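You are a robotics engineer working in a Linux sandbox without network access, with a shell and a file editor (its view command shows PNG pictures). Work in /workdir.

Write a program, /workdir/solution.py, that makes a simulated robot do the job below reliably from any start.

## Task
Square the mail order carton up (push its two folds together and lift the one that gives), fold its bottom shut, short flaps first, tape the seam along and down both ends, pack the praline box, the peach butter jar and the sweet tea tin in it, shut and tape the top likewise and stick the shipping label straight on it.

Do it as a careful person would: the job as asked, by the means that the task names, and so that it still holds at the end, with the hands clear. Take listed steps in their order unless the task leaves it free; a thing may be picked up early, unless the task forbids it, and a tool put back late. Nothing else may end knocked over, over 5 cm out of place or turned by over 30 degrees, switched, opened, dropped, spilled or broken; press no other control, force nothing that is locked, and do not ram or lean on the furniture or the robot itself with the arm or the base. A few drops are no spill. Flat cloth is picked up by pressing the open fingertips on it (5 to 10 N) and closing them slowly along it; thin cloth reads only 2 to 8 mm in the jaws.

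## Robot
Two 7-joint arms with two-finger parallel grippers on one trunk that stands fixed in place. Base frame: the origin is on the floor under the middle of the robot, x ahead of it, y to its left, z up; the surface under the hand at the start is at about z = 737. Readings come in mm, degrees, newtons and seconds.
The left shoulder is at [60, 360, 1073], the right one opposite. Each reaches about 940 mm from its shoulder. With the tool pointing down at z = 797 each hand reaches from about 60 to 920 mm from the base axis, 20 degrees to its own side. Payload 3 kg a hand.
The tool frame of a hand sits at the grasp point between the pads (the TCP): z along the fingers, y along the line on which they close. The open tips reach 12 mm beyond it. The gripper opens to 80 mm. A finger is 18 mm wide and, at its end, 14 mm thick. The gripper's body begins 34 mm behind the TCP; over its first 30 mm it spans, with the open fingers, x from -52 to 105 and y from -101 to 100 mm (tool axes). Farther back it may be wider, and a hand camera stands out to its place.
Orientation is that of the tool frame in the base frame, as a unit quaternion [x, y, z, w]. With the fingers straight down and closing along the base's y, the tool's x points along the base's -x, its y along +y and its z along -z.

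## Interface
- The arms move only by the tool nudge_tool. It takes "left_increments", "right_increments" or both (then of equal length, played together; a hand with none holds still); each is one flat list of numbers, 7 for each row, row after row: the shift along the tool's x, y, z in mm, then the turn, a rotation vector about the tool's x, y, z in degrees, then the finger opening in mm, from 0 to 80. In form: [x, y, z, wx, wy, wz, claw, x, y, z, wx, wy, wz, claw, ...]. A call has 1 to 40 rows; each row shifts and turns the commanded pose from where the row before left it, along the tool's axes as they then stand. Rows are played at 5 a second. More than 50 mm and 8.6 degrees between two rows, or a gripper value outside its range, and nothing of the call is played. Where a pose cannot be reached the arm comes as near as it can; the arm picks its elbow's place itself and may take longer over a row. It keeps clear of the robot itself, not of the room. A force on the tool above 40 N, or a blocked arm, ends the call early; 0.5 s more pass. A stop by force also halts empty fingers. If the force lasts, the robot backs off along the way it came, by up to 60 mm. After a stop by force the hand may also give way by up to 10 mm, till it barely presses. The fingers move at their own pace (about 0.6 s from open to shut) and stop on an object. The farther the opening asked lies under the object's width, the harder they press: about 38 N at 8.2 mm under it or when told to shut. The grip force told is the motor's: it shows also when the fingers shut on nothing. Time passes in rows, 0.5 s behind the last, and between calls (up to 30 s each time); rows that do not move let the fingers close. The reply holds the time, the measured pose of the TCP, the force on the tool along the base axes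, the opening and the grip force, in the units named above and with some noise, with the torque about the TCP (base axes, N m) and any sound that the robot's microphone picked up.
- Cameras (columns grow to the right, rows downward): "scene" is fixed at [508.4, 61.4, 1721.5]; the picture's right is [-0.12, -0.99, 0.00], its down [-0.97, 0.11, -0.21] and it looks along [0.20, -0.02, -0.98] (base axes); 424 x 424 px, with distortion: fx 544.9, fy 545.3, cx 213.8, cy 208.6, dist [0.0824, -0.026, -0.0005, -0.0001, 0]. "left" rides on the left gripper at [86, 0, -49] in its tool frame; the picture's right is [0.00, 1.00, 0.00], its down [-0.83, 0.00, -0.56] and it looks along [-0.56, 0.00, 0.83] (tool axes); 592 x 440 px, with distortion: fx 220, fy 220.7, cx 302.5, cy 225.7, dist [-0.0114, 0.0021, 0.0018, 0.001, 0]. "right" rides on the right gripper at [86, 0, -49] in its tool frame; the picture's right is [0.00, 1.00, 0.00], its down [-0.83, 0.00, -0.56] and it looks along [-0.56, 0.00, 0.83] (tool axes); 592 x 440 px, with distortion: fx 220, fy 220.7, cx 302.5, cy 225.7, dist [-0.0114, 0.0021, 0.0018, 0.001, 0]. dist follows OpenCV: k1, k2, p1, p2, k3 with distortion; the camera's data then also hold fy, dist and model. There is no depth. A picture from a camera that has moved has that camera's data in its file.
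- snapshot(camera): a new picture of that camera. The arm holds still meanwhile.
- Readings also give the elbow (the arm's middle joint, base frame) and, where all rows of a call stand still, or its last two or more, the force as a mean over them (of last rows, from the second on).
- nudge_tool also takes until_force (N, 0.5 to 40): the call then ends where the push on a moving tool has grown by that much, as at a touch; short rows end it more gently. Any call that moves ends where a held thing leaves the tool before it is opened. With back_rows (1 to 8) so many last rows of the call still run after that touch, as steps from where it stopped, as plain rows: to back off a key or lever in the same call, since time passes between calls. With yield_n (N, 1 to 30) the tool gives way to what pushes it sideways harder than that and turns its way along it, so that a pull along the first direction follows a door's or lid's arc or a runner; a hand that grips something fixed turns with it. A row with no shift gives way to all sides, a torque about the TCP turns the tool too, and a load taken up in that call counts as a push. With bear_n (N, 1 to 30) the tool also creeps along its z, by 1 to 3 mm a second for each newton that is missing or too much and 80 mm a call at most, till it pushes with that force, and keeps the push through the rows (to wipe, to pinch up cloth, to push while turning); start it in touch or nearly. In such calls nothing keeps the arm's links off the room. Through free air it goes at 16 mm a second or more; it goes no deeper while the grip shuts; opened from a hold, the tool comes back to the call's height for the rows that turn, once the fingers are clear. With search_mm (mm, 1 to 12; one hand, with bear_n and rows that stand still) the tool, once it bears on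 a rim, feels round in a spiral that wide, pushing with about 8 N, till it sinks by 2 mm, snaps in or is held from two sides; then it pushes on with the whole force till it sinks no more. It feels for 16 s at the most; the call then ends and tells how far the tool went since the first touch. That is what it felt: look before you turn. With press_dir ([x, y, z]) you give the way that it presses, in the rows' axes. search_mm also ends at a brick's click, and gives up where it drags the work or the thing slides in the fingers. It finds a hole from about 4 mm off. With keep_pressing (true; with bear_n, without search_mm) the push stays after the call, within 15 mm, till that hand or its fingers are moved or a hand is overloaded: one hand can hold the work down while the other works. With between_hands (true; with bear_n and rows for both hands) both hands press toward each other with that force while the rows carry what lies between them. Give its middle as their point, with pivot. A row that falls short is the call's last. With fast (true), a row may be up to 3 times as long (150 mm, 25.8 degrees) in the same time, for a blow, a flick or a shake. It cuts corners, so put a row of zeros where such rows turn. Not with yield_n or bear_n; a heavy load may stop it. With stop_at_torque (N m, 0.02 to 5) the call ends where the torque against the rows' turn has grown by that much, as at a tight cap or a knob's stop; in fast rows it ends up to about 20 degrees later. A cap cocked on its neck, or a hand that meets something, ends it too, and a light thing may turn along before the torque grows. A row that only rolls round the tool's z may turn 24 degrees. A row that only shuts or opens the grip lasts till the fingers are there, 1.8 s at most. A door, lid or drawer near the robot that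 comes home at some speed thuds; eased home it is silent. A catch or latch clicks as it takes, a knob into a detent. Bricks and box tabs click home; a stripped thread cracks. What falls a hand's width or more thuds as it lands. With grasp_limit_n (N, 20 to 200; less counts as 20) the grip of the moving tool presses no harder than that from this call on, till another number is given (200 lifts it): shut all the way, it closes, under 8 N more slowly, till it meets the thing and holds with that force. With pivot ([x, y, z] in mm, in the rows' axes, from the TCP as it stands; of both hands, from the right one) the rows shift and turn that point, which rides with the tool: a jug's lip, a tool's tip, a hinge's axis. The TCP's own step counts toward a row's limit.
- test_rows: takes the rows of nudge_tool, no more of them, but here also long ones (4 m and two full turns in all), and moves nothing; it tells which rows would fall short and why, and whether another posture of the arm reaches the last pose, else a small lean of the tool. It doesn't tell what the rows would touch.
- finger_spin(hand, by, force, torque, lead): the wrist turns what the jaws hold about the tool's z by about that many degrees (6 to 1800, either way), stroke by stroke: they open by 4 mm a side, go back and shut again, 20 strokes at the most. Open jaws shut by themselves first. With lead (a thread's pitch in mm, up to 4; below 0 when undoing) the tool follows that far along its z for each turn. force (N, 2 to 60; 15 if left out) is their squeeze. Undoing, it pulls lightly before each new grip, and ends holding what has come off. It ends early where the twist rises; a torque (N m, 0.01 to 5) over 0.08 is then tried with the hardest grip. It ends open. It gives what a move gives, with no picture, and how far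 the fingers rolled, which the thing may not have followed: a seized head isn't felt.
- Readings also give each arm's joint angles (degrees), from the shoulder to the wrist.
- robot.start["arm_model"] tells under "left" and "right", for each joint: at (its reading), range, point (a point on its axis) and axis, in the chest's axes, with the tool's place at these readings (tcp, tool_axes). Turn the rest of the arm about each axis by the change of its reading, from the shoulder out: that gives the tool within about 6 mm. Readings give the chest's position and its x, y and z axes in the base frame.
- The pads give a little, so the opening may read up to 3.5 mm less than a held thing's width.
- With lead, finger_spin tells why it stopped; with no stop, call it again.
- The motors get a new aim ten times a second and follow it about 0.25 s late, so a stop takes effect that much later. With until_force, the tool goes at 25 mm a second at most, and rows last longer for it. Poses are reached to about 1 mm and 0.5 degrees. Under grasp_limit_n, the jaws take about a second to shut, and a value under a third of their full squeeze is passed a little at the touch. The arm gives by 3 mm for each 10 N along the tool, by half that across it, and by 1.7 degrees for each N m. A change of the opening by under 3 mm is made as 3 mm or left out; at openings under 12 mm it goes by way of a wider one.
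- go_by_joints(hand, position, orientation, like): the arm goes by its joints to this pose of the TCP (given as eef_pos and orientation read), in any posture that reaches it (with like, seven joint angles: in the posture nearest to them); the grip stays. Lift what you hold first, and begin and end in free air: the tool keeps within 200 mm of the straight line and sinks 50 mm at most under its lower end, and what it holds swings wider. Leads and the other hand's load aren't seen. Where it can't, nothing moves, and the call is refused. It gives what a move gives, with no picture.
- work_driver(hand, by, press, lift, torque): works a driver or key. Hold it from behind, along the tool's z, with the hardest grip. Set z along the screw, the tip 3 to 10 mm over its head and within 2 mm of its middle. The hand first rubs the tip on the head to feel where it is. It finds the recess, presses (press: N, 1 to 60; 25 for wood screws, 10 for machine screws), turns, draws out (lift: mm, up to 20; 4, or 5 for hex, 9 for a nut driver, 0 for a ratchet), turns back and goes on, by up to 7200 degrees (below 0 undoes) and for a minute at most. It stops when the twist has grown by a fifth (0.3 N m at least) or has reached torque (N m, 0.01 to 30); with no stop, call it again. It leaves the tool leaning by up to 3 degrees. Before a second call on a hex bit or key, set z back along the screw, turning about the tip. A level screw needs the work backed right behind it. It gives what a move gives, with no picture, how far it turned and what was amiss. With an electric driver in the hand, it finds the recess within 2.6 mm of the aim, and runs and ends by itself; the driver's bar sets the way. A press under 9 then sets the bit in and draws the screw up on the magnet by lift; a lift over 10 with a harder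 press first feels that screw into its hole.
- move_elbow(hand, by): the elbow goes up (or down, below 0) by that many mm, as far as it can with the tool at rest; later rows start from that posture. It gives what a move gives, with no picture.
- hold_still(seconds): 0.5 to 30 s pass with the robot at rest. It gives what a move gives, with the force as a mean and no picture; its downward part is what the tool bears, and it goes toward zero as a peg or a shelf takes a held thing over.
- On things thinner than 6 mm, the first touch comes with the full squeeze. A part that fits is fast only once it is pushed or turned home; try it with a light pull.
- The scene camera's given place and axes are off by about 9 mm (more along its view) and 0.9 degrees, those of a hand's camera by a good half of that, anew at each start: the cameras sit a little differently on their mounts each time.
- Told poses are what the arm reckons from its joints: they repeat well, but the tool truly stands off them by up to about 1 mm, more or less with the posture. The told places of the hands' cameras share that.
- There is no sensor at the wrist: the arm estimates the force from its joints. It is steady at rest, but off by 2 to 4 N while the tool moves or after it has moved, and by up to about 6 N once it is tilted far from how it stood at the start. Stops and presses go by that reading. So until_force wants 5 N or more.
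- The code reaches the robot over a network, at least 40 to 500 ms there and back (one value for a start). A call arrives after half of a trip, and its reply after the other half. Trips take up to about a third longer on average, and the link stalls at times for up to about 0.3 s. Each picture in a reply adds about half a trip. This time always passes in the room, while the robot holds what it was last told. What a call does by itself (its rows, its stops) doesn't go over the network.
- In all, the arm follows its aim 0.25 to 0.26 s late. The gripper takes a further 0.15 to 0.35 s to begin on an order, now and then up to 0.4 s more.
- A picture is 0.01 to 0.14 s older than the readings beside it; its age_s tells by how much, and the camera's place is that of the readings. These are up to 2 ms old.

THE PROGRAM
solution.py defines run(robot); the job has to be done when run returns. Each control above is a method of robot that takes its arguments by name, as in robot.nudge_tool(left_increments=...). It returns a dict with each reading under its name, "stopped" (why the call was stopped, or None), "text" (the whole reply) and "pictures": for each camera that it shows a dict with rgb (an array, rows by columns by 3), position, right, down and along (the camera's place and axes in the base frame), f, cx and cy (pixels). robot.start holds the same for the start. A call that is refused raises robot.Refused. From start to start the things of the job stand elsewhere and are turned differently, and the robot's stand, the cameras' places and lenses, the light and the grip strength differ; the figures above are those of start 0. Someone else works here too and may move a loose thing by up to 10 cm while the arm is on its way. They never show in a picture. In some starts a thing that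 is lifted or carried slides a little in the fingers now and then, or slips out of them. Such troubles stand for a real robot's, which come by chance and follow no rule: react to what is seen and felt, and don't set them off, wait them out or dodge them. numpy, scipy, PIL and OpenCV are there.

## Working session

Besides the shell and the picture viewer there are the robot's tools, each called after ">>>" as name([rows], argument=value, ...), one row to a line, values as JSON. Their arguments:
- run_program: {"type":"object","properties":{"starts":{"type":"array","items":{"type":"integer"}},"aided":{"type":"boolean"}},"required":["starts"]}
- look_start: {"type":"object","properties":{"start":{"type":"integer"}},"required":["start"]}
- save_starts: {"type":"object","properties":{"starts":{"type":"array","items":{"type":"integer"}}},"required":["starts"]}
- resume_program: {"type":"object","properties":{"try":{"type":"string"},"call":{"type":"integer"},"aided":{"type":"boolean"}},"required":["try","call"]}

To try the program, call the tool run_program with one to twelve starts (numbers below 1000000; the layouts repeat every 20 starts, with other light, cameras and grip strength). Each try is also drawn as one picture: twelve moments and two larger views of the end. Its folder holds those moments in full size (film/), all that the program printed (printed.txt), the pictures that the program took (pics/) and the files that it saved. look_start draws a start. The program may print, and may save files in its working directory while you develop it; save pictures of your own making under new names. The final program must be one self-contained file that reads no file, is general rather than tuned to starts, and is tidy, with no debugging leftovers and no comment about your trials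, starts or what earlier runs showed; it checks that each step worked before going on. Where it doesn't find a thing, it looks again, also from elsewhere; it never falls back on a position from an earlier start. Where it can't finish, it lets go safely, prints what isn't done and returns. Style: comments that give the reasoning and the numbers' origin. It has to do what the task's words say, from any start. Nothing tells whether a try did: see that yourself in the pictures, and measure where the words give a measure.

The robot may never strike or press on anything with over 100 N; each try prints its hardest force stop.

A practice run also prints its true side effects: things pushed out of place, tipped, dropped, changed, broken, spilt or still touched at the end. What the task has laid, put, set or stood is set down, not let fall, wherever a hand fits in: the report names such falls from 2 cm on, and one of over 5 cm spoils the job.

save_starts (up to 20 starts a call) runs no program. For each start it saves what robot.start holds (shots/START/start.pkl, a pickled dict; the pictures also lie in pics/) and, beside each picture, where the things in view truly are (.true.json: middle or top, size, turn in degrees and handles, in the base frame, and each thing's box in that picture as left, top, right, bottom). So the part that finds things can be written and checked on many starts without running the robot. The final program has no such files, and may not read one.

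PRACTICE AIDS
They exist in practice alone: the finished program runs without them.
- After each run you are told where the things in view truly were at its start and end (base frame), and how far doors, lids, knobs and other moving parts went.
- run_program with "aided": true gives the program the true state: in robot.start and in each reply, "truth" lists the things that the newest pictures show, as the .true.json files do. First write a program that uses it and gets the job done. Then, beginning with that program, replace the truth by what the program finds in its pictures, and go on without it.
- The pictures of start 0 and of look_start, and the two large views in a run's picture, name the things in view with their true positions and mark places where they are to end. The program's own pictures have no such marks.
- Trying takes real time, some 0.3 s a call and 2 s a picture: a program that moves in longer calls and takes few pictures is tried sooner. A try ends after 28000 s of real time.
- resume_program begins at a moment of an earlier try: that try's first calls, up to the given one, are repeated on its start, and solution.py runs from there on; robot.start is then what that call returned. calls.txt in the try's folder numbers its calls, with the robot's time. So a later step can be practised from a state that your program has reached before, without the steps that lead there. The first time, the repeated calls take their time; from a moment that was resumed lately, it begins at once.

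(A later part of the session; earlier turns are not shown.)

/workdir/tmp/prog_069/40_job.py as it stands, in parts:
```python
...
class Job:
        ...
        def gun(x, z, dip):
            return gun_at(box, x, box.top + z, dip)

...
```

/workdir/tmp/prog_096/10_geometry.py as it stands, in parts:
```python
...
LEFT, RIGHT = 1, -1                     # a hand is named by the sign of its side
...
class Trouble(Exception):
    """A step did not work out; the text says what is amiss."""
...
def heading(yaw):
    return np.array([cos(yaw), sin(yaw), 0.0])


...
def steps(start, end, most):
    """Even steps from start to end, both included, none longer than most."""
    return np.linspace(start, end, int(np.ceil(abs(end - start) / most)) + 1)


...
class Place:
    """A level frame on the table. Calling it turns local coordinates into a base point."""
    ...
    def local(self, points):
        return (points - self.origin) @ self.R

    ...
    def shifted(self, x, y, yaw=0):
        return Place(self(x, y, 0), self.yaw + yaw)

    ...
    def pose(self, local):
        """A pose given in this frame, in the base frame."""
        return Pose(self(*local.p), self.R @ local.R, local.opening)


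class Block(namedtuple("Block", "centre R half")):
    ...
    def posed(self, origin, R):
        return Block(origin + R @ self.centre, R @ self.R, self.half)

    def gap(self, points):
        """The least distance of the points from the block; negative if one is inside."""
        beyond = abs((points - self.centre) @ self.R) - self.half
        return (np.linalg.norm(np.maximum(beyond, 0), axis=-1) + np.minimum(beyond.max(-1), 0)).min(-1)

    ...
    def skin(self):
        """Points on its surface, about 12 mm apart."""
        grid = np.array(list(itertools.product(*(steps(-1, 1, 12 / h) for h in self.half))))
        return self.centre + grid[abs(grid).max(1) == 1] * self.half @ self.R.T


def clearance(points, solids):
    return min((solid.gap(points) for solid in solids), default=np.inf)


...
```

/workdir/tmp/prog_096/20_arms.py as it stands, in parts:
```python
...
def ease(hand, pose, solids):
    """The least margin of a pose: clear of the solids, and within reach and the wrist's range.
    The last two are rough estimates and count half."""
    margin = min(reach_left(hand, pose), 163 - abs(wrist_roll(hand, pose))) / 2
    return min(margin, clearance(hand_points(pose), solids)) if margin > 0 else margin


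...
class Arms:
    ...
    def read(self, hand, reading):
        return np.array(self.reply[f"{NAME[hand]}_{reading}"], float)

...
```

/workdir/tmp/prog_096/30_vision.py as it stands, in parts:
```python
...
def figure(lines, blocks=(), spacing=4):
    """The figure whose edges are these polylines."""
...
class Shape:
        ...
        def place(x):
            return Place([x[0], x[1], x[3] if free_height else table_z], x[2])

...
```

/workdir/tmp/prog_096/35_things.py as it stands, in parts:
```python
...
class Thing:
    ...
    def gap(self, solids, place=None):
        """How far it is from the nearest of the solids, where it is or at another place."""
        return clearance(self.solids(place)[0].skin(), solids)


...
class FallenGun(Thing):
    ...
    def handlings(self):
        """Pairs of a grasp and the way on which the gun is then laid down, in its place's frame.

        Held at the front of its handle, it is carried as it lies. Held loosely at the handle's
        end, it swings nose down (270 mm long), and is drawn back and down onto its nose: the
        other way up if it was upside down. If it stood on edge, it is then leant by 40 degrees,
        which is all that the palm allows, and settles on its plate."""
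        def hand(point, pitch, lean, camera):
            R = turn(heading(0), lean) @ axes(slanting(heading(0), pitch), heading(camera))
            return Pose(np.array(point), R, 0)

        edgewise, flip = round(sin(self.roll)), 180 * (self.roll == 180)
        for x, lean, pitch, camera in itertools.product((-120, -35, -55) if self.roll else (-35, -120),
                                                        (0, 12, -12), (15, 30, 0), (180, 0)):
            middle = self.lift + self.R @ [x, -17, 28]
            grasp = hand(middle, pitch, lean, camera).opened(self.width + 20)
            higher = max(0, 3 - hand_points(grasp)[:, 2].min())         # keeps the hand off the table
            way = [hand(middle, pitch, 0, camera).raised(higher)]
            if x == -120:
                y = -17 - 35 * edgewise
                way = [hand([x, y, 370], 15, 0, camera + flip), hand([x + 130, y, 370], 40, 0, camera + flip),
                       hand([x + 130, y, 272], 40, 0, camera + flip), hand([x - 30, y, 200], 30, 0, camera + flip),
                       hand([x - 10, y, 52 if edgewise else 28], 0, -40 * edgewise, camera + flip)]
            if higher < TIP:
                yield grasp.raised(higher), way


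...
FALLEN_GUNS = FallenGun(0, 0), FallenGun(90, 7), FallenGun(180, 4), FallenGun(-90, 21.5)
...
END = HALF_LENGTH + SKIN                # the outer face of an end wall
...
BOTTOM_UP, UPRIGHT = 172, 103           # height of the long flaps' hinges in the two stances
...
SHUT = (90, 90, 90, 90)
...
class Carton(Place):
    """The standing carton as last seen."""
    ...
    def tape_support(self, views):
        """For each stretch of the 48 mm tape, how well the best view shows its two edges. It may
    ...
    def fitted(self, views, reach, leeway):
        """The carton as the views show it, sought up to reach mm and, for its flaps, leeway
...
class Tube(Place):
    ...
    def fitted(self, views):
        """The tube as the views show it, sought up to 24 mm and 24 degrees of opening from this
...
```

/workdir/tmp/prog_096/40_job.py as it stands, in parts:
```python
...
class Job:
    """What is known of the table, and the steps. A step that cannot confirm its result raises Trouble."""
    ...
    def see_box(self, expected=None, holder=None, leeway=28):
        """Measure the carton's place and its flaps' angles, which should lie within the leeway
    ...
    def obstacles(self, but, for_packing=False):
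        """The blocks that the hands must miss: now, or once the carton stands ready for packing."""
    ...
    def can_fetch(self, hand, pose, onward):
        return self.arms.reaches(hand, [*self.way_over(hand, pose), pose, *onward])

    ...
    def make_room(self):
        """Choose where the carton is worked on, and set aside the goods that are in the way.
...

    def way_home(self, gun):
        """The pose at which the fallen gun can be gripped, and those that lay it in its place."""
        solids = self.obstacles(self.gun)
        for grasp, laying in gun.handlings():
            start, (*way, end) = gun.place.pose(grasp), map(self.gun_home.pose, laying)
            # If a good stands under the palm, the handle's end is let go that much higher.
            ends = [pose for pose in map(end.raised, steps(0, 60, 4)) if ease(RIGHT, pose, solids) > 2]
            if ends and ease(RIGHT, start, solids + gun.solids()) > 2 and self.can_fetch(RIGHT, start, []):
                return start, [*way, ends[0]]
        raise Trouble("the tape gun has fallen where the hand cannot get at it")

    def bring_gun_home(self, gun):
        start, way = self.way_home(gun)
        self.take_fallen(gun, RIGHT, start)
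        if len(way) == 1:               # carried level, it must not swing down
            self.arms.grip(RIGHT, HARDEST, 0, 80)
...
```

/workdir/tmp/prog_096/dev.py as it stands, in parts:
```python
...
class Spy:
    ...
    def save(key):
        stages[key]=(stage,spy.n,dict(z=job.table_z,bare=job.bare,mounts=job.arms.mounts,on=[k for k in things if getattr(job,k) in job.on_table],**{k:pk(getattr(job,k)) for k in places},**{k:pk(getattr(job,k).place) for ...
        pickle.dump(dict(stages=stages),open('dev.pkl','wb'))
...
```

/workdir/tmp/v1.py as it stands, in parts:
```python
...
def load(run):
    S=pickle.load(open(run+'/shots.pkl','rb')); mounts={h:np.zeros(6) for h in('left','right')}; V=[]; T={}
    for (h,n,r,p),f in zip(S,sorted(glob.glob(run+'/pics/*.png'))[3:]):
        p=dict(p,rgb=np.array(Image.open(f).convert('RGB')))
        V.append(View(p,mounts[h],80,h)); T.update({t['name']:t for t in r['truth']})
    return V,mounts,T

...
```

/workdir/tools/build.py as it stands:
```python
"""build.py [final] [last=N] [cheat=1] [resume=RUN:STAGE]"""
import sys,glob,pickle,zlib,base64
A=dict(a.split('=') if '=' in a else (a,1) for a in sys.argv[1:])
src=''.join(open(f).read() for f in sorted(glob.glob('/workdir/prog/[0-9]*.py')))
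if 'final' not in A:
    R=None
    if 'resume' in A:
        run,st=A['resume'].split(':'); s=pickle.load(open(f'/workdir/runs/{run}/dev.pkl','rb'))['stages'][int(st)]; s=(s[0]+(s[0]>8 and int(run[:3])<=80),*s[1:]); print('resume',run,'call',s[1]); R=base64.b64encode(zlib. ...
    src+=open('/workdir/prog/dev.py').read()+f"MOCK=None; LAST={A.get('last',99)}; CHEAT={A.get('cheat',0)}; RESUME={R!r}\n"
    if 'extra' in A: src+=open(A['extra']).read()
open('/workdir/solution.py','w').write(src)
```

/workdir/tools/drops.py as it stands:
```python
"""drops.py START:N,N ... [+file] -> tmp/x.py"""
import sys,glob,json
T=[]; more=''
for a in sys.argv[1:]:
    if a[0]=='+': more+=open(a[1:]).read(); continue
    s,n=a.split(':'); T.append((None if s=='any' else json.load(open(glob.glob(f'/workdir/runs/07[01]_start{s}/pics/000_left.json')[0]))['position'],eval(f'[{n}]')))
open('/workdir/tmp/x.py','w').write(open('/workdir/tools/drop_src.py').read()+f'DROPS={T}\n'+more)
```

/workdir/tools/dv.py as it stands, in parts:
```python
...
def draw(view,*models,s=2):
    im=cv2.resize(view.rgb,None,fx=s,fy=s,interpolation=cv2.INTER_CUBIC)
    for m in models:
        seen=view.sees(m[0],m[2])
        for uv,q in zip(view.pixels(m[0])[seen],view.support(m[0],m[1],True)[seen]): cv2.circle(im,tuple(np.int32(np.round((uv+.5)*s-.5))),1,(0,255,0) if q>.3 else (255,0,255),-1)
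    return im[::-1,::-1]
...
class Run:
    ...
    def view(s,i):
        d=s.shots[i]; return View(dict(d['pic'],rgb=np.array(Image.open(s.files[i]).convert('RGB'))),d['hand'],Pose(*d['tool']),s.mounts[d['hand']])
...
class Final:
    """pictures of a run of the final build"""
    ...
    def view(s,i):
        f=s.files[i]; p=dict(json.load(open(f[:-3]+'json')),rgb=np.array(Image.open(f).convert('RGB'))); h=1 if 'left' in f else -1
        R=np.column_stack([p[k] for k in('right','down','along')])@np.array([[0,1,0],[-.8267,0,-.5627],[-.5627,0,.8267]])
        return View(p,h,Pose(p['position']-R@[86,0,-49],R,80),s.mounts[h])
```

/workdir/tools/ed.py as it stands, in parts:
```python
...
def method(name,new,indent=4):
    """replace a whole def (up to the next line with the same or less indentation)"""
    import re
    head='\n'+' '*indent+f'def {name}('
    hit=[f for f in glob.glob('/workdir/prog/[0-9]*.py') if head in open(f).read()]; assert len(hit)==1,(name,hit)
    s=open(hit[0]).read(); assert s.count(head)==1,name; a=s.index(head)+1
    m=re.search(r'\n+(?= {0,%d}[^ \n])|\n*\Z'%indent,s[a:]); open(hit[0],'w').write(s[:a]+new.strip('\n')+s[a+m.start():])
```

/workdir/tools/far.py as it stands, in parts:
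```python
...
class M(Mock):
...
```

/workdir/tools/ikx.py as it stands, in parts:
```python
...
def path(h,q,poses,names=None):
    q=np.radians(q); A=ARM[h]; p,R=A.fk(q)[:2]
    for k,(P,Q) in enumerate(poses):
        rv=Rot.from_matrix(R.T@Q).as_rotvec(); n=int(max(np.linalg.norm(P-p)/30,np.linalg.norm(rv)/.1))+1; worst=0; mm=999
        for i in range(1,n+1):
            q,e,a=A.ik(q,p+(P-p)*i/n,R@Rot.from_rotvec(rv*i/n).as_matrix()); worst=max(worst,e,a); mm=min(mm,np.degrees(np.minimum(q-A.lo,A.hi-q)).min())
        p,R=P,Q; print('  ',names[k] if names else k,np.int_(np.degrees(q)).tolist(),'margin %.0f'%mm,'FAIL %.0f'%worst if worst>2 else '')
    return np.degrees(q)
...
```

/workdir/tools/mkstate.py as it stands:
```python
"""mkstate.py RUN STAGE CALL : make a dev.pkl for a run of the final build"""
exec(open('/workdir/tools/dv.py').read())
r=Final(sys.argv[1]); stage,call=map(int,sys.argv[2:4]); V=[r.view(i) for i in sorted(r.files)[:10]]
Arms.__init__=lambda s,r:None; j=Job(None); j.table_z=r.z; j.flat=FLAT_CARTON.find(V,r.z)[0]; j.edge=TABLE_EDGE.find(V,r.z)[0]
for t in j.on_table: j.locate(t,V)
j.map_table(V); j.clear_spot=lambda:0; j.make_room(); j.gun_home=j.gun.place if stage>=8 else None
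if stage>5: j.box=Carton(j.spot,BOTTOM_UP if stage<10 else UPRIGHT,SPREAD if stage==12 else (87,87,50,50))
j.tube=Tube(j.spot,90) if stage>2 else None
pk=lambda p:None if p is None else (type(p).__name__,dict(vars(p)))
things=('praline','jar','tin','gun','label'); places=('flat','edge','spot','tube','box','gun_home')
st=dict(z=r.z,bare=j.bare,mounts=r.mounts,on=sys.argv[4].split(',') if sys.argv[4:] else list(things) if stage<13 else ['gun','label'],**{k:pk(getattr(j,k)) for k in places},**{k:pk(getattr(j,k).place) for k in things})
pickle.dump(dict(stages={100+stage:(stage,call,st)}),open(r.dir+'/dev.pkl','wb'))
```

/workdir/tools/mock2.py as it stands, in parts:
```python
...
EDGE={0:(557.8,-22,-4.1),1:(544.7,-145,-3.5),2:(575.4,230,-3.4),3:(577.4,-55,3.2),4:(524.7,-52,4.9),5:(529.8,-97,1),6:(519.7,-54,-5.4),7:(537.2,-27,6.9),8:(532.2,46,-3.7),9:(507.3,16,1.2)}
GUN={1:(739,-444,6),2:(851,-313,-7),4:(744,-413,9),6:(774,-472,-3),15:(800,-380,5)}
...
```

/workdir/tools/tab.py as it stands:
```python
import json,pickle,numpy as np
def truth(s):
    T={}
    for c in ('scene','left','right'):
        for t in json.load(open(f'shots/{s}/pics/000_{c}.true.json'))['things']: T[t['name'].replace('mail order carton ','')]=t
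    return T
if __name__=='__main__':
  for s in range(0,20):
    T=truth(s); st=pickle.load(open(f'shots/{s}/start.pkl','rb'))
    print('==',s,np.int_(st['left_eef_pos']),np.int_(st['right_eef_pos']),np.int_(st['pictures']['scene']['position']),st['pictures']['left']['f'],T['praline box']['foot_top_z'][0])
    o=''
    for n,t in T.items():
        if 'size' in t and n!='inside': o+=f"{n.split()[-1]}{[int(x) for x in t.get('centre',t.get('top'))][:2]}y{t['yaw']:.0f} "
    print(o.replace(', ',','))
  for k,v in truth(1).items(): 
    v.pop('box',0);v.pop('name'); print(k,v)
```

View /workdir/tmp/a.png

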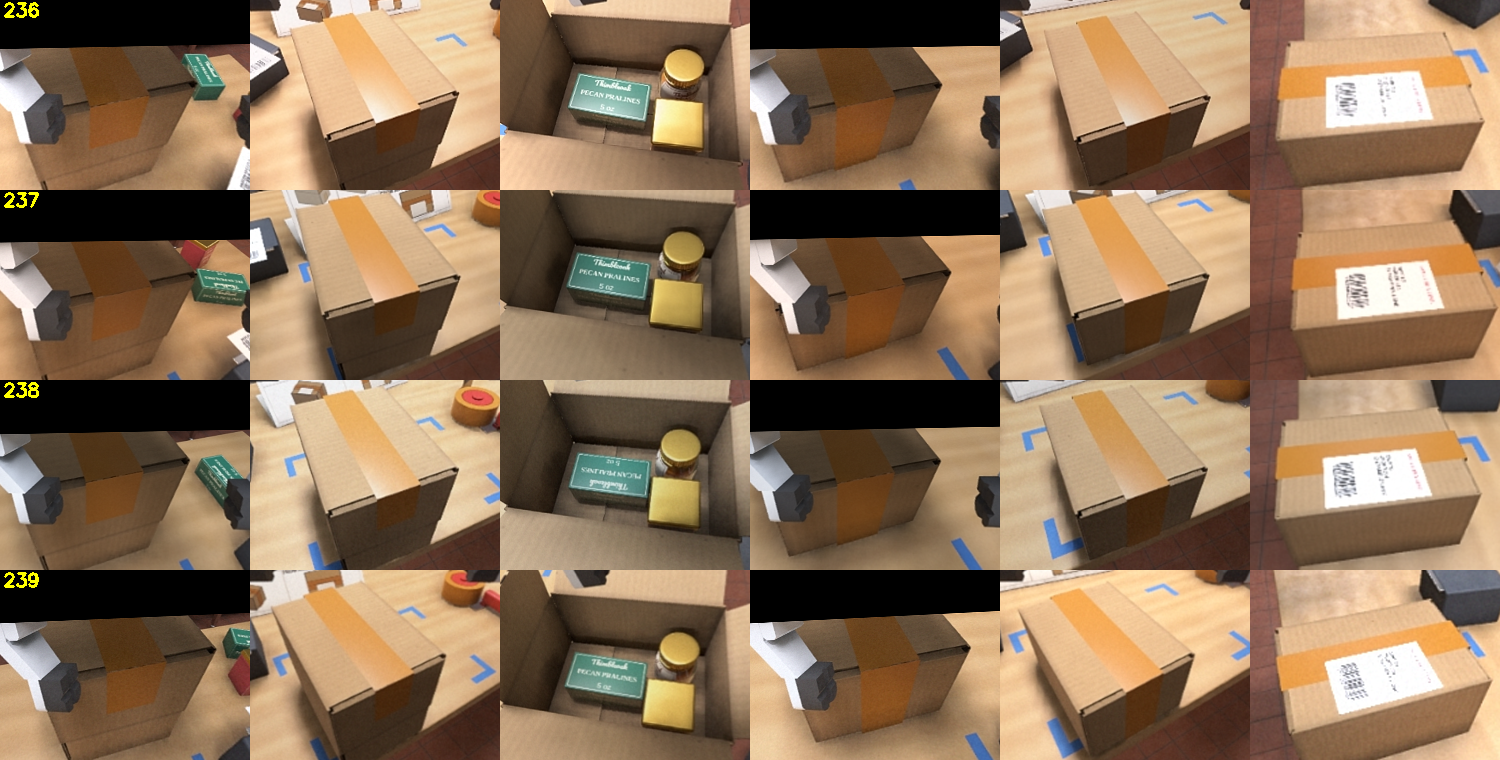

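View /workdir/tmp/b.png

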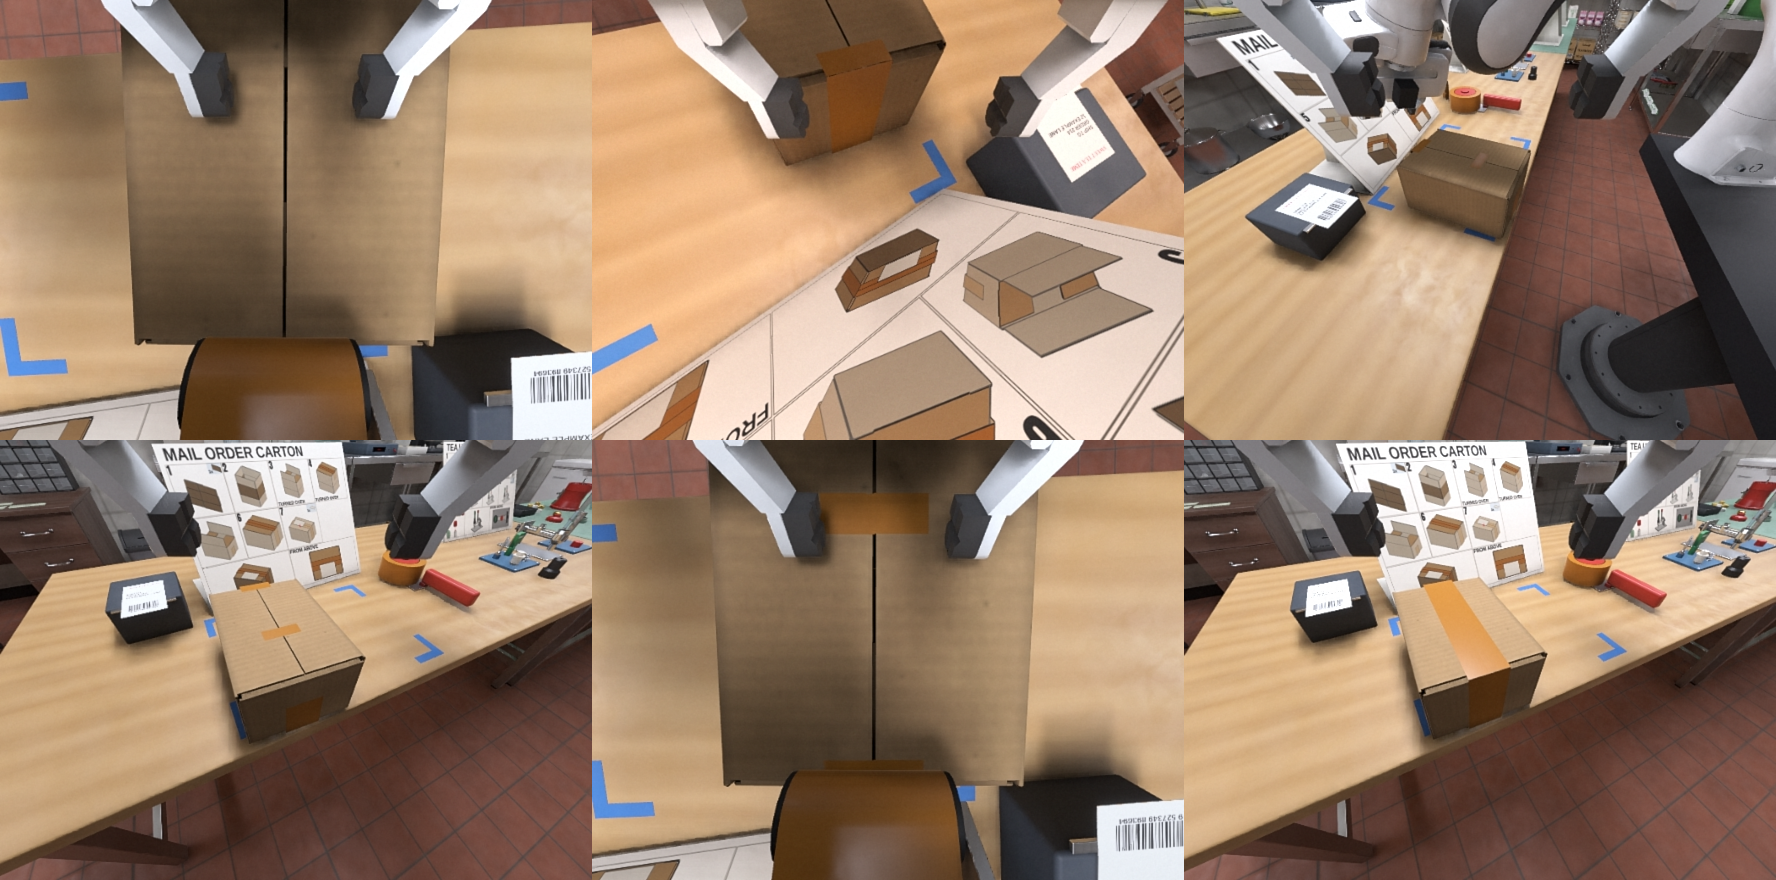

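```bash
cd /workdir && export OMP_NUM_THREADS=1 && ls runs/096_start235/pics/*.png | tail -42 | sed 's/.*\///; s/.png//' | tr '\n' ' '; echo; awk '$1>440' runs/096_start235/calls.txt | awk '{printf "%s:%s:%s ", $1,int($2),substr($4,1,2)}'
```

```text
422_left 431_left 440_left 443_left 453_left 456_left 457_right 464_right 467_right 477_right 480_left 481_right 488_left 491_left 501_left 504_left 505_right 519_left 520_right 529_left 530_right 543_left 544_right 551_left 554_right 559_right 562_right 579_left 580_right 588_right 591_right 594_right 614_left 615_right 622_right 625_right 628_right 637_left 638_right 646_right 649_right 652_right 
441:813:sn 442:816:nu 443:818:nu 444:824:nu 445:827:nu 446:829:nu 447:831:nu 448:832:nu 449:834:nu 450:835:ho 451:835:sn 452:837:nu 453:838:ho 454:838:sn 455:838:sn 456:843:go 457:847:nu 458:849:nu 459:850:nu 460:855:nu 461:858:nu 462:859:nu 463:863:ho 464:866:nu 465:867:nu 466:871:go 467:872:ho 468:872:sn 469:872:sn 470:876:nu 471:877:nu 472:884:nu 473:887:ho 474:889:nu 475:890:nu 476:892:nu 477:893:ho 478:893:sn 479:894:sn 480:897:nu 481:900:nu 482:903:nu 483:910:nu 484:912:nu 485:915:nu 486:922:nu 487:929:ho 488:931:nu 489:933:nu 490:934:ho 491:934:sn 492:934:sn 493:939:nu 494:942:nu 495:944:nu 496:945:nu 497:947:nu 498:947:sn 499:948:nu 500:949:ho 501:949:sn 502:950:te 503:953:nu 504:956:nu 505:957:ho 506:957:sn 507:960:nu 508:961:ho 509:961:sn 510:965:nu 511:966:nu 512:968:nu 513:972:nu 514:973:nu 515:975:nu 516:977:nu 517:979:nu 518:980:nu 519:983:nu 520:983:te 521:987:nu 522:987:te 523:991:nu 524:992:nu 525:993:ho 526:993:sn 527:993:sn 528:995:te 529:997:nu 530:997:te 531:999:nu 532:1001:nu 533:1003:ho 534:1003:sn 535:1005:nu 536:1006:ho 537:1006:sn 538:1009:nu 539:1010:ho 540:1010:sn 541:1019:te 542:1019:te 543:1021:nu 544:1029:nu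 545:1033:nu 546:1036:nu 547:1043:nu 548:1045:nu 549:1046:te 550:1049:nu 551:1051:nu 552:1052:nu 553:1052:te 554:1054:nu 555:1054:te 556:1057:nu 557:1059:nu 558:1060:ho 559:1060:sn 560:1061:sn 561:1062:te 562:1064:nu 563:1064:te 564:1067:nu 565:1069:nu 566:1070:ho 567:1071:sn 568:1073:nu 569:1074:ho 570:1074:sn 571:1076:nu 572:1077:ho 573:1077:sn 574:1087:nu 575:1089:nu 576:1089:te 577:1090:nu 578:1090:te 579:1093:nu 580:1095:nu 581:1096:ho 582:1096:sn 583:1097:sn 584:1098:te 585:1100:nu 586:1100:te 587:1102:nu 588:1106:nu 589:1107:ho 590:1107:sn 591:1109:nu 592:1110:ho 593:1110:sn 594:1112:nu 595:1113:ho 596:1113:sn 597:1124:nu 598:1125:nu 599:1125:te 600:1126:nu 601:1127:te 602:1129:nu 
```

```bash
cd /workdir && python - <<'E'
from PIL import Image
d='/workdir/runs/096_start235/pics/'
im=Image.new('RGB',(592*2,880))
for k,n in enumerate(('588_right','594_right','622_right','628_right')): im.paste(Image.open(d+n+'.png').rotate(180),(592*(k%2),440*(k//2)))
im.save('/workdir/tmp/b.png')
E
cat tools/drop_src.py | head -70
```

```text
# practice only: let the gun fall after so many rows of its carry
_ga=Spy.__getattr__
def _getattr(s,name):
    f=_ga(s,name)
    if name!='nudge_tool': return f
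    def g(**k):
        D=vars(s)
        if 'drops' not in D:
            p=np.array(s.start['pictures']['left']['position']) if 'left' in s.start.get('pictures',{}) else np.zeros(3)
            D['drops']=list(next((n for q,n in DROPS if q is None or np.linalg.norm(p-q)<2),[])); D['rows']=0
        names=[x.name for x in traceback.extract_stack()]
        if RIGHT not in s.job.arms.held: D['rows']=0
        elif s.drops and ('take_gun' in names or 'lay_tape' in names) and 'right_increments' in k:
            rows=np.reshape(k['right_increments'],(-1,7)); n=s.drops[0]-s.rows; D['rows']+=len(rows)
            if n<len(rows):
                log('== DROP',s.drops.pop(0)); rows=np.vstack([rows[:n+3],np.zeros((4,7))]); rows[n:,6]=27
                f(right_increments=rows.ravel().tolist()); r=f(right_increments=[0]*14)
                return dict(r,stopped='(right hand): the held thing left')
        return f(**k)
    return g
Spy.__getattr__=_getattr
```

View /workdir/tmp/b.png

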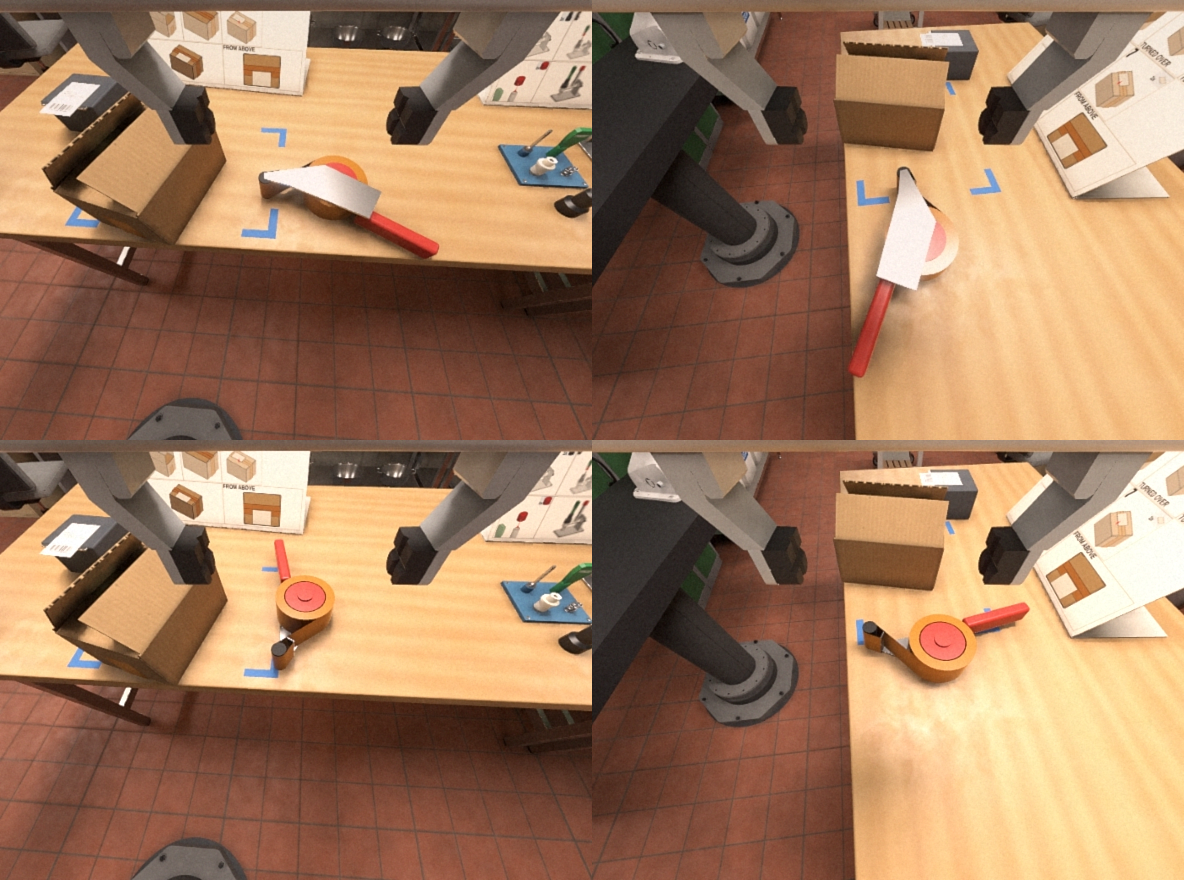

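```bash
cd /workdir && export OMP_NUM_THREADS=1 && cat > tools/guncov.py <<'E'
import sys,os; sys.path.insert(0,'/workdir/tools'); os.chdir('/workdir')
from far import *
def one(n):
    st=pickle.load(open(f'shots/{n}/start.pkl','rb')); T=truth(n); m=M(st); job=Job(m); z=job.table_z=T['praline box']['foot_top_z'][0]
    if n==0: T['mail order carton']=dict(centre=[734,2],yaw=-108)
    P=lambda k,d=0:Place([*T[k]['centre'][:2],z],T[k]['yaw']+d); c=P('mail order carton',90); e=EDGE[n]
    job.label.place=P('shipping label',90); job.on_table=[job.label,job.gun]
    job.flat=c.shifted(0,-70); job.edge=Place([e[0],e[1],z],e[2]); job.gun_home=job.gun.place=P('red tape gun') if 'red tape gun' in T else Place([*GUN[n][:2],z],GUN[n][2])
    job.clear_spot=lambda:0; job.make_room(); job.box=Carton(job.spot,UPRIGHT,(87,87,45,45)); job.can_fetch=lambda *a:True
    rg=np.random.default_rng(n); out=[]
    while len(out)<40:
        g=FALLEN_GUNS[rg.choice(4,p=[.35,.2,.35,.1])]; g.place=Place(job.spot(rg.uniform(-60,200),rg.uniform(-450,-130),0),rg.uniform(-180,180))
        pts=g.place.origin+(g.lift+np.vstack([b.skin() for b in job.gun.bodies])@g.R.T)@g.place.R.T
        if clearance(pts,job.obstacles(job.gun))<0: continue
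        try: job.way_home(g); ok=1
        except Trouble: ok=0
        out.append((n,g.roll,*job.spot.local(g.place.origin)[:2],g.place.origin[0],g.place.yaw,ok))
    return out
if __name__=='__main__':
    from multiprocessing import Pool
    A=np.array(sum(Pool(2).map(one,range(20)),[])); print('all',A[:,-1].mean(),{r:round(A[A[:,1]==r,-1].mean(),2) for r in (0,90,180,-90)})
    print({y:round(float(A[(A[:,5]>=y)&(A[:,5]<y+45),-1].mean()),2) for y in range(-180,180,45)})
    print(np.int_(A[A[:,-1]==0][::max(1,int((A[:,-1]==0).sum()//24)),:-1]).tolist())
E
python tools/guncov.py; python tools/drops.py 2>&1 | tail -30 | cut -c1-150
```

```text
all 0.86875 {0: np.float64(0.93), 90: np.float64(0.73), 180: np.float64(0.89), -90: np.float64(0.83)}
{-180: 0.72, -135: 0.77, -90: 0.91, -45: 0.84, 0: 1.0, 45: 1.0, 90: 0.93, 135: 0.84}
[[0, 90, 183, -188, 832, -179], [0, 0, 192, -165, 844, 116], [1, 90, 187, -403, 816, 161], [2, 90, 18, -253, 670, -77], [2, 90, 116, -292, 765, 148], [3, 90, 137, -168, 800, -143], [4, 180, 185, -236, 831, -131], [4, 0, 116, -130, 754, -4], [5, 90, 187, -322, 824, 157], [5, 90, 116, -198, 752, 158], [7, -90, 146, -250, 768, 176], [8, 90, 126, -172, 748, -161], [8, 0, -9, -146, 614, -42], [10, 90, 17, -141, 637, -31], [12, 0, 186, -389, 872, -115], [12, 180, 190, -372, 875, 141], [13, 0, 186, -253, 837, -179], [13, 90, -14, -279, 635, -86], [14, 180, 197, -379, 810, -177], [15, 0, 176, -300, 843, 168], [16, 180, 148, -402, 800, 170], [16, 180, 184, -442, 832, 123], [16, 90, 185, -400, 837, -172], [18, 180, 112, -154, 729, -154], [19, 90, 70, -287, 741, -119], [19, -90, 197, -222, 865, -113], [19, 180, 174, -324, 846, -128]]
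```

```bash
cd /workdir && export OMP_NUM_THREADS=1 && python - <<'E'
import sys; sys.path.insert(0,'tools'); from ed import *
sub('''        for x, lean, pitch, camera in itertools.product((-120, -35, -55) if self.roll else (-35, -120),
                                                        (0, 12, -12), (15, 30, 0), (180, 0)):
''','''        xs = (-120, -35, -55) if self.roll else (-35, -55, -120)
        styles = itertools.product(xs, (0, 12, -12), (15, 30, 0, -15, -30, -45), (180, 0))
        # Last come those with the wrist over the roll, for a handle that points away from the robot.
        for x, lean, pitch, camera in sorted(styles, key=lambda style: style[2] < 0):
''')
method('way_home','''    def way_home(self, gun):
        """The pose at which the fallen gun can be gripped, and those that lay it in its place. If
        no grasp reaches that far, it is laid straight but short of it, to be taken again."""
        solids = self.obstacles(self.gun)
        for short, (grasp, laying) in itertools.product((0, 50, 100, 150), gun.handlings()):
            goal = self.gun_home.shifted(-short, 0)
            if short and (self.edge.local(goal.origin)[0] < 50 or self.gun.gap(solids, goal) < 5):
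                continue
            start, (*way, end) = gun.place.pose(grasp), map(goal.pose, laying)
            # If a good stands under the palm, the handle's end is let go that much higher.
            ends = [pose for pose in map(end.raised, steps(0, 60, 4)) if ease(RIGHT, pose, solids) > 2]
            if ends and ease(RIGHT, start, solids + gun.solids()) > 2 and self.can_fetch(RIGHT, start, []):
                return start, [*way, ends[0]]
        raise Trouble("the tape gun has fallen where the hand cannot get at it")
''')
sub("        return clearance(self.solids(place)[0].skin(), solids)","        return clearance(np.vstack([solid.skin() for solid in self.solids(place)]), solids)")
E
grep -n "\.gap(" prog/*.py | cut -c1-150; python tools/guncov.py
```

```text
prog/10_geometry.py:174:    return min((solid.gap(points) for solid in solids), default=np.inf)
prog/40_job.py:426:            if good in self.on_table and not (good.gap(zones) > margin
prog/40_job.py:445:                    and good.gap(zones, place) > 5 and good.gap(others, place) > 22
prog/40_job.py:458:                    and all(good.gap(solids, place.toward(goal, f)) > 0 for f in (0.5, 1))):
prog/40_job.py:924:            if short and (self.edge.local(goal.origin)[0] < 50 or self.gun.gap(solids, goal) < 5):
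prog/40_job.py:1143:            if parcel.gap(box.local(swept)) > 10:
prog/40_job.py:1145:            shift = next(s for s in itertools.count(0, 5) if parcel.gap(box.local(swept + s * self.edge.ey)) > 22)
all 0.9025 {0: np.float64(0.95), 90: np.float64(0.82), 180: np.float64(0.9), -90: np.float64(0.88)}
{-180: 0.82, -135: 0.78, -90: 0.91, -45: 0.84, 0: 1.0, 45: 1.0, 90: 0.97, 135: 0.95}
[[0, 90, 183, -188, 832, -179], [0, -90, -27, -173, 624, -158], [1, 90, -21, -141, 625, -35], [2, 0, 191, -147, 849, -91], [3, 90, 137, -168, 800, -143], [4, 180, 185, -236, 831, -131], [4, 0, 116, -130, 754, -4], [5, 90, 187, -322, 824, 157], [6, 180, 198, -182, 803, -158], [7, -90, 175, -267, 796, -127], [8, 0, -9, -146, 614, -42], [10, 90, 17, -141, 637, -31], [11, 90, -39, -254, 593, -96], [12, 180, 133, -146, 804, -150], [12, 180, 53, -203, 727, -24], [13, -90, 176, -258, 827, -112], [13, 90, -14, -279, 635, -86], [13, 0, 103, -171, 760, -28], [15, 180, 152, -339, 814, -163], [15, 180, 199, -303, 866, -107], [16, 180, 188, -421, 838, -122], [16, 0, 106, -157, 784, -154], [18, -90, 171, -146, 788, -170], [19, 90, 160, -177, 826, -25], [19, -90, 97, -179, 763, -105], [19, -90, 153, -384, 828, -124]]
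```

```bash
cd /workdir && export OMP_NUM_THREADS=1 && cp prog/35_things.py tmp/35_keep.py && python - <<'E'
import sys; sys.path.insert(0,'tools'); from ed import *
sub("(0, 12, -12), (15, 30, 0, -15, -30, -45)","(0, 12, -12, 22, -22), (15, 30, 0, 42, -12, -24, -33, -42)")
sub("xs = (-120, -35, -55) if self.roll else (-35, -55, -120)","xs = (-120, -35, -55, -75) if self.roll else (-35, -55, -120, -75)")
E
python tools/guncov.py; cp tmp/35_keep.py prog/35_things.py; grep -h "retrieve_gun\|seek" runs/0[78]*/log.txt | grep -o " G\[.*" | awk '{print $1,$2,$3}' | uniq | awk '$3!=0 || $2>25 || $2<-25' | sort -u | tr '\n' ';' | cut -c1-2500
```

```text
all 0.92 {0: np.float64(0.95), 90: np.float64(0.83), 180: np.float64(0.95), -90: np.float64(0.89)}
{-180: 0.86, -135: 0.81, -90: 0.95, -45: 0.88, 0: 1.0, 45: 1.0, 90: 0.96, 135: 0.95}
[[0, 90, 183, -188, 832, -179], [0, 180, 94, -178, 745, -127], [1, 90, 187, -403, 816, 161], [1, 90, -21, -141, 625, -35], [2, 90, 18, -253, 670, -77], [2, 0, 109, -145, 766, -124], [2, 180, 129, -159, 786, -82], [3, 90, 38, -158, 703, -38], [4, 180, 185, -236, 831, -131], [4, 180, 178, -375, 836, -151], [5, 90, 193, -162, 828, 123], [5, -90, 128, -191, 763, -124], [6, 0, 76, -150, 685, -24], [7, 0, 10, -145, 638, -19], [8, 0, -9, -146, 614, -42], [9, 90, 174, -320, 794, -131], [11, 90, 21, -211, 658, -165], [12, 90, 181, -367, 866, -112], [12, 180, 133, -146, 804, -150], [12, 90, 161, -288, 841, -151], [13, -90, 176, -258, 827, -112], [13, 90, 135, -324, 781, -114], [13, -90, 199, -246, 850, -138], [15, 0, 176, -300, 843, 168], [16, 90, 161, -236, 831, -99], [16, 0, 106, -157, 784, -154], [17, 90, 115, -190, 724, -122], [18, 180, 167, -131, 786, -91], [19, 90, 160, -177, 826, -25], [19, 0, 115, -151, 780, -101], [19, -90, 197, -222, 865, -113],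 [19, 180, 183, -442, 860, -130]]
G[626,-624,776] -20 8;G[634,-436,771] -27 176;G[700,-381,776] 100 0;G[716,-257,775] 40 0;G[729,-427,774] 96 176;G[750,-450,759] 68 174;G[751,-450,759] 67 174;G[751,-450,759] 67 175;G[751,-450,759] 68 175;G[751,-452,793] -37 90;G[753,-450,759] 67 176;G[753,-451,759] 67 176;G[762,-450,759] 63 174;G[762,-450,759] 63 175;G[762,-451,759] 64 176;G[763,-451,759] 63 176;G[765,-384,776] 31 0;G[769,-474,773] 31 0;G[771,-451,759] 60 174;G[771,-452,759] 60 176;G[772,-451,759] 59 174;G[772,-451,759] 59 175;G[772,-452,759] 60 176;G[783,-453,759] 60 174;G[783,-454,759] 60 176;G[784,-454,759] 60 175;G[784,-454,759] 60 176;G[785,-454,759] 60 174;G[785,-454,759] 60 175;G[795,-488,773] 37 0;G[796,-136,793] 22 90;G[835,-346,789] -7 90;
```

```bash
cd /workdir && export OMP_NUM_THREADS=1 && cat > tmp/ne.py <<'E'
exec(open('/workdir/tools/dv.py').read())
r=Final('096_start237'); V=[r.view(i) for i in (521,522,526)]
b,s=Carton(Place([631,-53,r.z],-8),UPRIGHT,SHUT).fitted(V,20,10); print(b.origin,b.yaw,s,b.top)
for v in V: print({k:round(float(x),2) for k,x in b.tape_support([v]).items()})
edges=figure([[(-END,y,z) for z in (-8,-38)] for y in (-24,24)],[],3).posed(b(0,0,b.top),b.R)
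im=draw(V[2],edges,s=4); save([im[750:1300,800:1600]],1)
E
python tmp/ne.py; python tools/mkstate.py 096_start235 16 557 && cat > tmp/pre5.py <<'E'
def PRE(job):
    job.gun_astray=True; job.see_box(leeway=90)
E
python tools/build.py resume=096_start235:116 extra=tmp/pre5.py
```

```text
[631.  -54.5 745.3] -8.179736770437692 0.3540705561922925 104.75
{'far end': 0.9, "seam's far half": 0.1, "seam's near half": 0.0, 'near end': 0.0}
{'far end': 0.0, "seam's far half": 0.05, "seam's near half": 0.12, 'near end': 0.77}
{'far end': 0.0, "seam's far half": 0.02, "seam's near half": 0.07, 'near end': 0.01}
resume 096_start235 call 557
```

View /workdir/tmp/a.png

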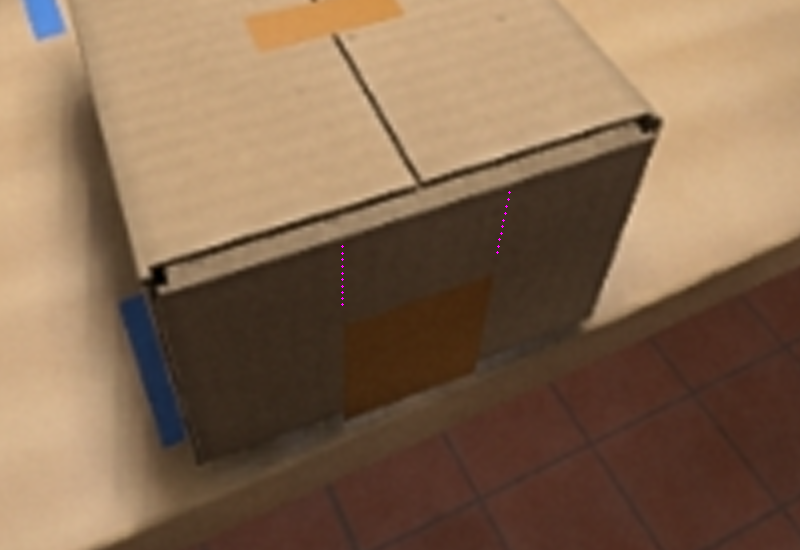

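>>> resume_program(try="096_start235", call=557)

```text
start 235: the program ran to its end; ended at 1287 s after 116 calls; force stops 0; side effects: none; picture: runs/097_start235/film.png
truly, at the start (base frame, mm): mail order carton middle [741.0, 34.0, 742.0], turned -94.0 degrees; praline box middle [756.0, 222.0, 760.0], turned 118.0 degrees; mail order carton inside top [697.0, 37.0, 813.0], turned -94.0 degrees; peach butter jar middle [735.0, -243.0, 773.0], turned -81.0 degrees; sweet tea tin middle [748.0, 338.0, 773.0], turned -155.0 degrees; shipping label middle [847.0, 235.0, 815.0], turned -89.0 degrees; mail order carton right bottom flap middle [648.0, -130.0, 744.0], turned to -0.0 degrees (shut 90.0, open 0.0); mail order carton back bottom flap middle [646.0, -100.0, 751.0], turned to 0.0 degrees (shut 90.0, open 0.0); mail order carton back wall middle [732.0, -105.0, 751.0], turned to 178.0 degrees (shut 90.0, open 0.0); mail order carton back top flap middle [818.0, -111.0, 751.0], turned to 0.0 degrees (shut 90.0, open 0.0); mail order carton left bottom flap middle [661.0, 69.0, 748.0], turned to 0.0 degrees (shut 90.0, open 0.0); mail order carton front bottom flap middle [655.0, 40.0, 742.0], turned to 0.0 degrees (shut 90.0, open 0.0); red tape gun middle [909.0, -361.0, 769.0], turned 8.0 degrees; mail order carton left wall middle [743.0, 64.0, 748.0], turned to 2.0 degrees (shut 90.0, open 0.0); mail order carton front top flap middle [827.0, 29.0, 742.0], turned to 0.0 degrees (shut 90.0, open 0.0); mail order carton left top flap middle [825.0, 59.0, 748.0], turned to 0.0 degrees (shut 90.0, open 0.0)
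truly, at the end (base frame, mm): mail order carton middle [704.0, -86.0, 792.0], turned 173.0 degrees; praline box middle [737.0, -20.0, 767.0], turned 172.0 degrees; mail order carton inside top [713.0, -14.0, 748.0], turned 173.0 degrees; shipping label middle [847.0, 235.0, 815.0], turned -89.0 degrees; mail order carton front top flap middle [707.0, -62.0, 870.0], turned to 41.3 degrees (shut 90.0, open 0.0); mail order carton back top flap middle [719.0, 33.0, 869.0], turned to 42.2 degrees (shut 90.0, open 0.0); mail order carton right top flap middle [647.0, -6.0, 842.0], turned to 86.1 degrees (shut 90.0, open 0.0); mail order carton back wall middle [722.0, 57.0, 792.0], turned to 90.2 degrees (shut 90.0, open 0.0); red tape gun middle [825.0, -242.0, 769.0], turned -162.0 degrees; mail order carton right wall middle [612.0, -1.0, 792.0], turned to 89.8 degrees (shut 90.0, open 0.0); mail order carton left top flap middle [779.0, -23.0, 842.0], turned to 85.9 degrees (shut 90.0, open 0.0); label feeder middle [878.0, 235.0, 777.0], turned -89.0 degrees; mail order carton front bottom flap middle [708.0, -50.0, 742.0], turned to 90.0 degrees (shut 90.0, open 0.0)
truly, parts that move: mail order carton right bottom flap turns from 90 (shut) to 0 (open) degrees: -0 at the start, -0 to 98.4 on the way, 89.7 at the end; mail order carton back bottom flap turns from 90 (shut) to 0 (open) degrees: 0 at the start, -1.5 to 90.3 on the way, 90 at the end; mail order carton back wall turns from 90 (shut) to 0 (open) degrees: 178 at the start, 45 to 178 on the way, 90.2 at the end; mail order carton back top flap turns from 90 (shut) to 0 (open) degrees: 0 at the start, -114.3 to 90.4 on the way, 42.2 at the end; mail order carton left bottom flap turns from 90 (shut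) to 0 (open) degrees: 0 at the start, 0 to 100.3 on the way, 89.7 at the end; mail order carton front bottom flap turns from 90 (shut) to 0 (open) degrees: 0 at the start, -1.5 to 90.3 on the way, 90 at the end; mail order carton left wall turns from 90 (shut) to 0 (open) degrees: 2 at the start, 2 to 135 on the way, 89.8 at the end; mail order carton front top flap turns from 90 (shut) to 0 (open) degrees: 0 at the start, -114.8 to 90.3 on the way, 41.3 at the end
Trying to tape the top: the fallen tape gun cannot be gripped.
Trying to tape the top: the fallen tape gun cannot be gripped.
Trying to tape the top: the tape gun has fallen where the hand cannot get at it.
Trying to tape the top: the fallen tape gun cannot be gripped.
```

```bash
cd /workdir && export OMP_NUM_THREADS=1 && grep -v "FIT shape" runs/097_start235/log.txt | grep -B1 "close_on\|TROUBLE" | head -14 | cut -c1-230; grep "FIT shape" runs/097_start235/log.txt | cut -c1-100 | head -8; cat > tmp/ne2.py <<'E'
exec(open('/workdir/tools/dv.py').read())
def one(d):
    try:
        r=Final(os.path.basename(d)); I=sorted(r.files); J=[json.load(open(r.files[i][:-3]+'json')) for i in I]; A=np.array([j['along'] for j in J]); P=np.array([j['position'] for j in J]); out=[]
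        for k in [k for k in range(12,len(I)) if abs(A[k,2]+.707)<.012 and A[k,0]>.45 and max(P[k-1,0],P[k-2,0])>800]:
            h=1 if 'left' in r.files[I[k]] else -1; yaw=np.degrees(np.arctan2(A[k,1],A[k,0]))+h*30; t=P[k]+260*A[k]; c=t+60*heading(yaw)
            far=max((k-2,k-1),key=lambda n:P[n,0]); V=[r.view(I[far]),r.view(I[k])]
            b=Carton(Place([c[0],c[1],r.z],yaw),UPRIGHT if t[2]-r.z<140 else BOTTOM_UP,SHUT)
            out.append((d[-12:],I[k],*[round(float(x),2) for x in b.tape_support(V).values()]))
        return out
    except Exception as e: return []
from multiprocessing import Pool
R=sum(Pool(2).map(one,sorted(glob.glob('/workdir/runs/09[06]_*')+glob.glob('/workdir/runs/07[01]_*'))),[]); print(len(R))
for c in range(2,6): print([(r[0],r[1],r[c]) for r in sorted(R,key=lambda r:r[c])[:6]],np.median([r[c] for r in R]))
E
python tmp/ne2.py
```

```text
#577 travel:1378 nu t1094 l[0,0,0]F[0,0,-3]w80 r[-1,0,0]F[-4,1,2]w42  
#578 close_on:1406 nu t1102 l[0,0,0]F[1,1,-2]w80 r[-1,0,-1]F[-1,1,2]w42  
#579 close_on:1406 nu t1106 l[0,0,0]F[1,1,-2]w80 r[-1,1,21]F[-2,1,1]w42  {'stopped': 'stopped in row 14 (right hand): the force on the tool changed by as much as was asked; the commanded pose now '}
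#580 close_on:1410 nu t1107 l[0,0,0]F[1,1,-2]w80 r[0,0,0]F[-2,2,2]w42  
== TROUBLE Trouble('the fallen tape gun cannot be gripped') ['tape:1907', 'retrieve_gun:1975', 'bring_gun_home:1995', 'take_fallen:1275']
--
#608 travel:1378 nu t1157 l[-1,0,0]F[0,0,-2]w80 r[-1,1,2]F[-1,1,1]w42  
#609 close_on:1406 nu t1165 l[0,0,0]F[0,0,-2]w80 r[0,1,1]F[-1,0,1]w42  
#610 close_on:1406 nu t1169 l[0,0,0]F[0,0,-2]w80 r[0,1,21]F[0,1,2]w42  {'stopped': 'stopped in row 14 (right hand): the force on the tool changed by as much as was asked; the commanded pose now '}
#611 close_on:1410 nu t1170 l[0,0,0]F[0,0,-2]w80 r[0,0,0]F[0,2,2]w42  
== TROUBLE Trouble('the fallen tape gun cannot be gripped') ['tape:1907', 'retrieve_gun:1975', 'bring_gun_home:1995', 'take_fallen:1275']
--
#635 seek:1173 ho t1203 l[1,0,1]F[2,0,-2]w80 r[0,0,1]F[-3,0,0]w80  
== TROUBLE Trouble('the tape gun has fallen where the hand cannot get at it') ['tape:1907', 'retrieve_gun:1975', 'bring_gun_home:1994', 'way_home:1991']
  FIT shape [2, 3, 4] [825.5, -242.8, 741.1] 198.3 s0.55  2.6s
  FIT shape [2, 3, 4] [1006.4, -175.2, 741.1] 363.0 s0.09  2.5s
  FIT shape [2, 3, 4] [998.4, -181.8, 741.1] 20.7 s0.12  2.5s
  FIT shape [2, 3, 4] [794.8, -204.9, 741.1] 194.9 s0.10  2.5s
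  FIT shape [7, 8, 9] [825.7, -242.8, 741.1] 198.3 s0.56  2.5s
  FIT shape [7, 8, 9] [837.6, -219.1, 741.1] 183.6 s0.10  2.6s
  FIT shape [7, 8, 9] [830.0, -245.9, 741.1] 217.7 s0.25  2.6s
  FIT shape [7, 8, 9] [994.6, -232.2, 741.1] 360.6 s0.10  2.6s
71
[('071_start210', 301, 0.0), ('071_start216', 540, 0.0), ('071_start217', 517, 0.0), ('096_start233', 298, 0.0), ('096_start235', 277, 0.0), ('096_start237', 275, 0.0)] 0.29
[('096_start237', 526, 0.2), ('071_start210', 301, 0.25), ('096_start237', 275, 0.26), ('071_start210', 544, 0.33), ('096_start236', 540, 0.33), ('071_start215', 519, 0.36)] 0.74
[('096_start237', 526, 0.08), ('096_start236', 299, 0.39), ('071_start216', 299, 0.41), ('096_start236', 540, 0.42), ('071_start210', 544, 0.45), ('071_start215', 272, 0.48)] 0.65
[('096_start237', 526, 0.0), ('096_start233', 298, 0.44), ('071_start213', 279, 0.45), ('096_start233', 540, 0.48), ('071_start213', 518, 0.54), ('096_start232', 548, 0.55)] 0.81
```

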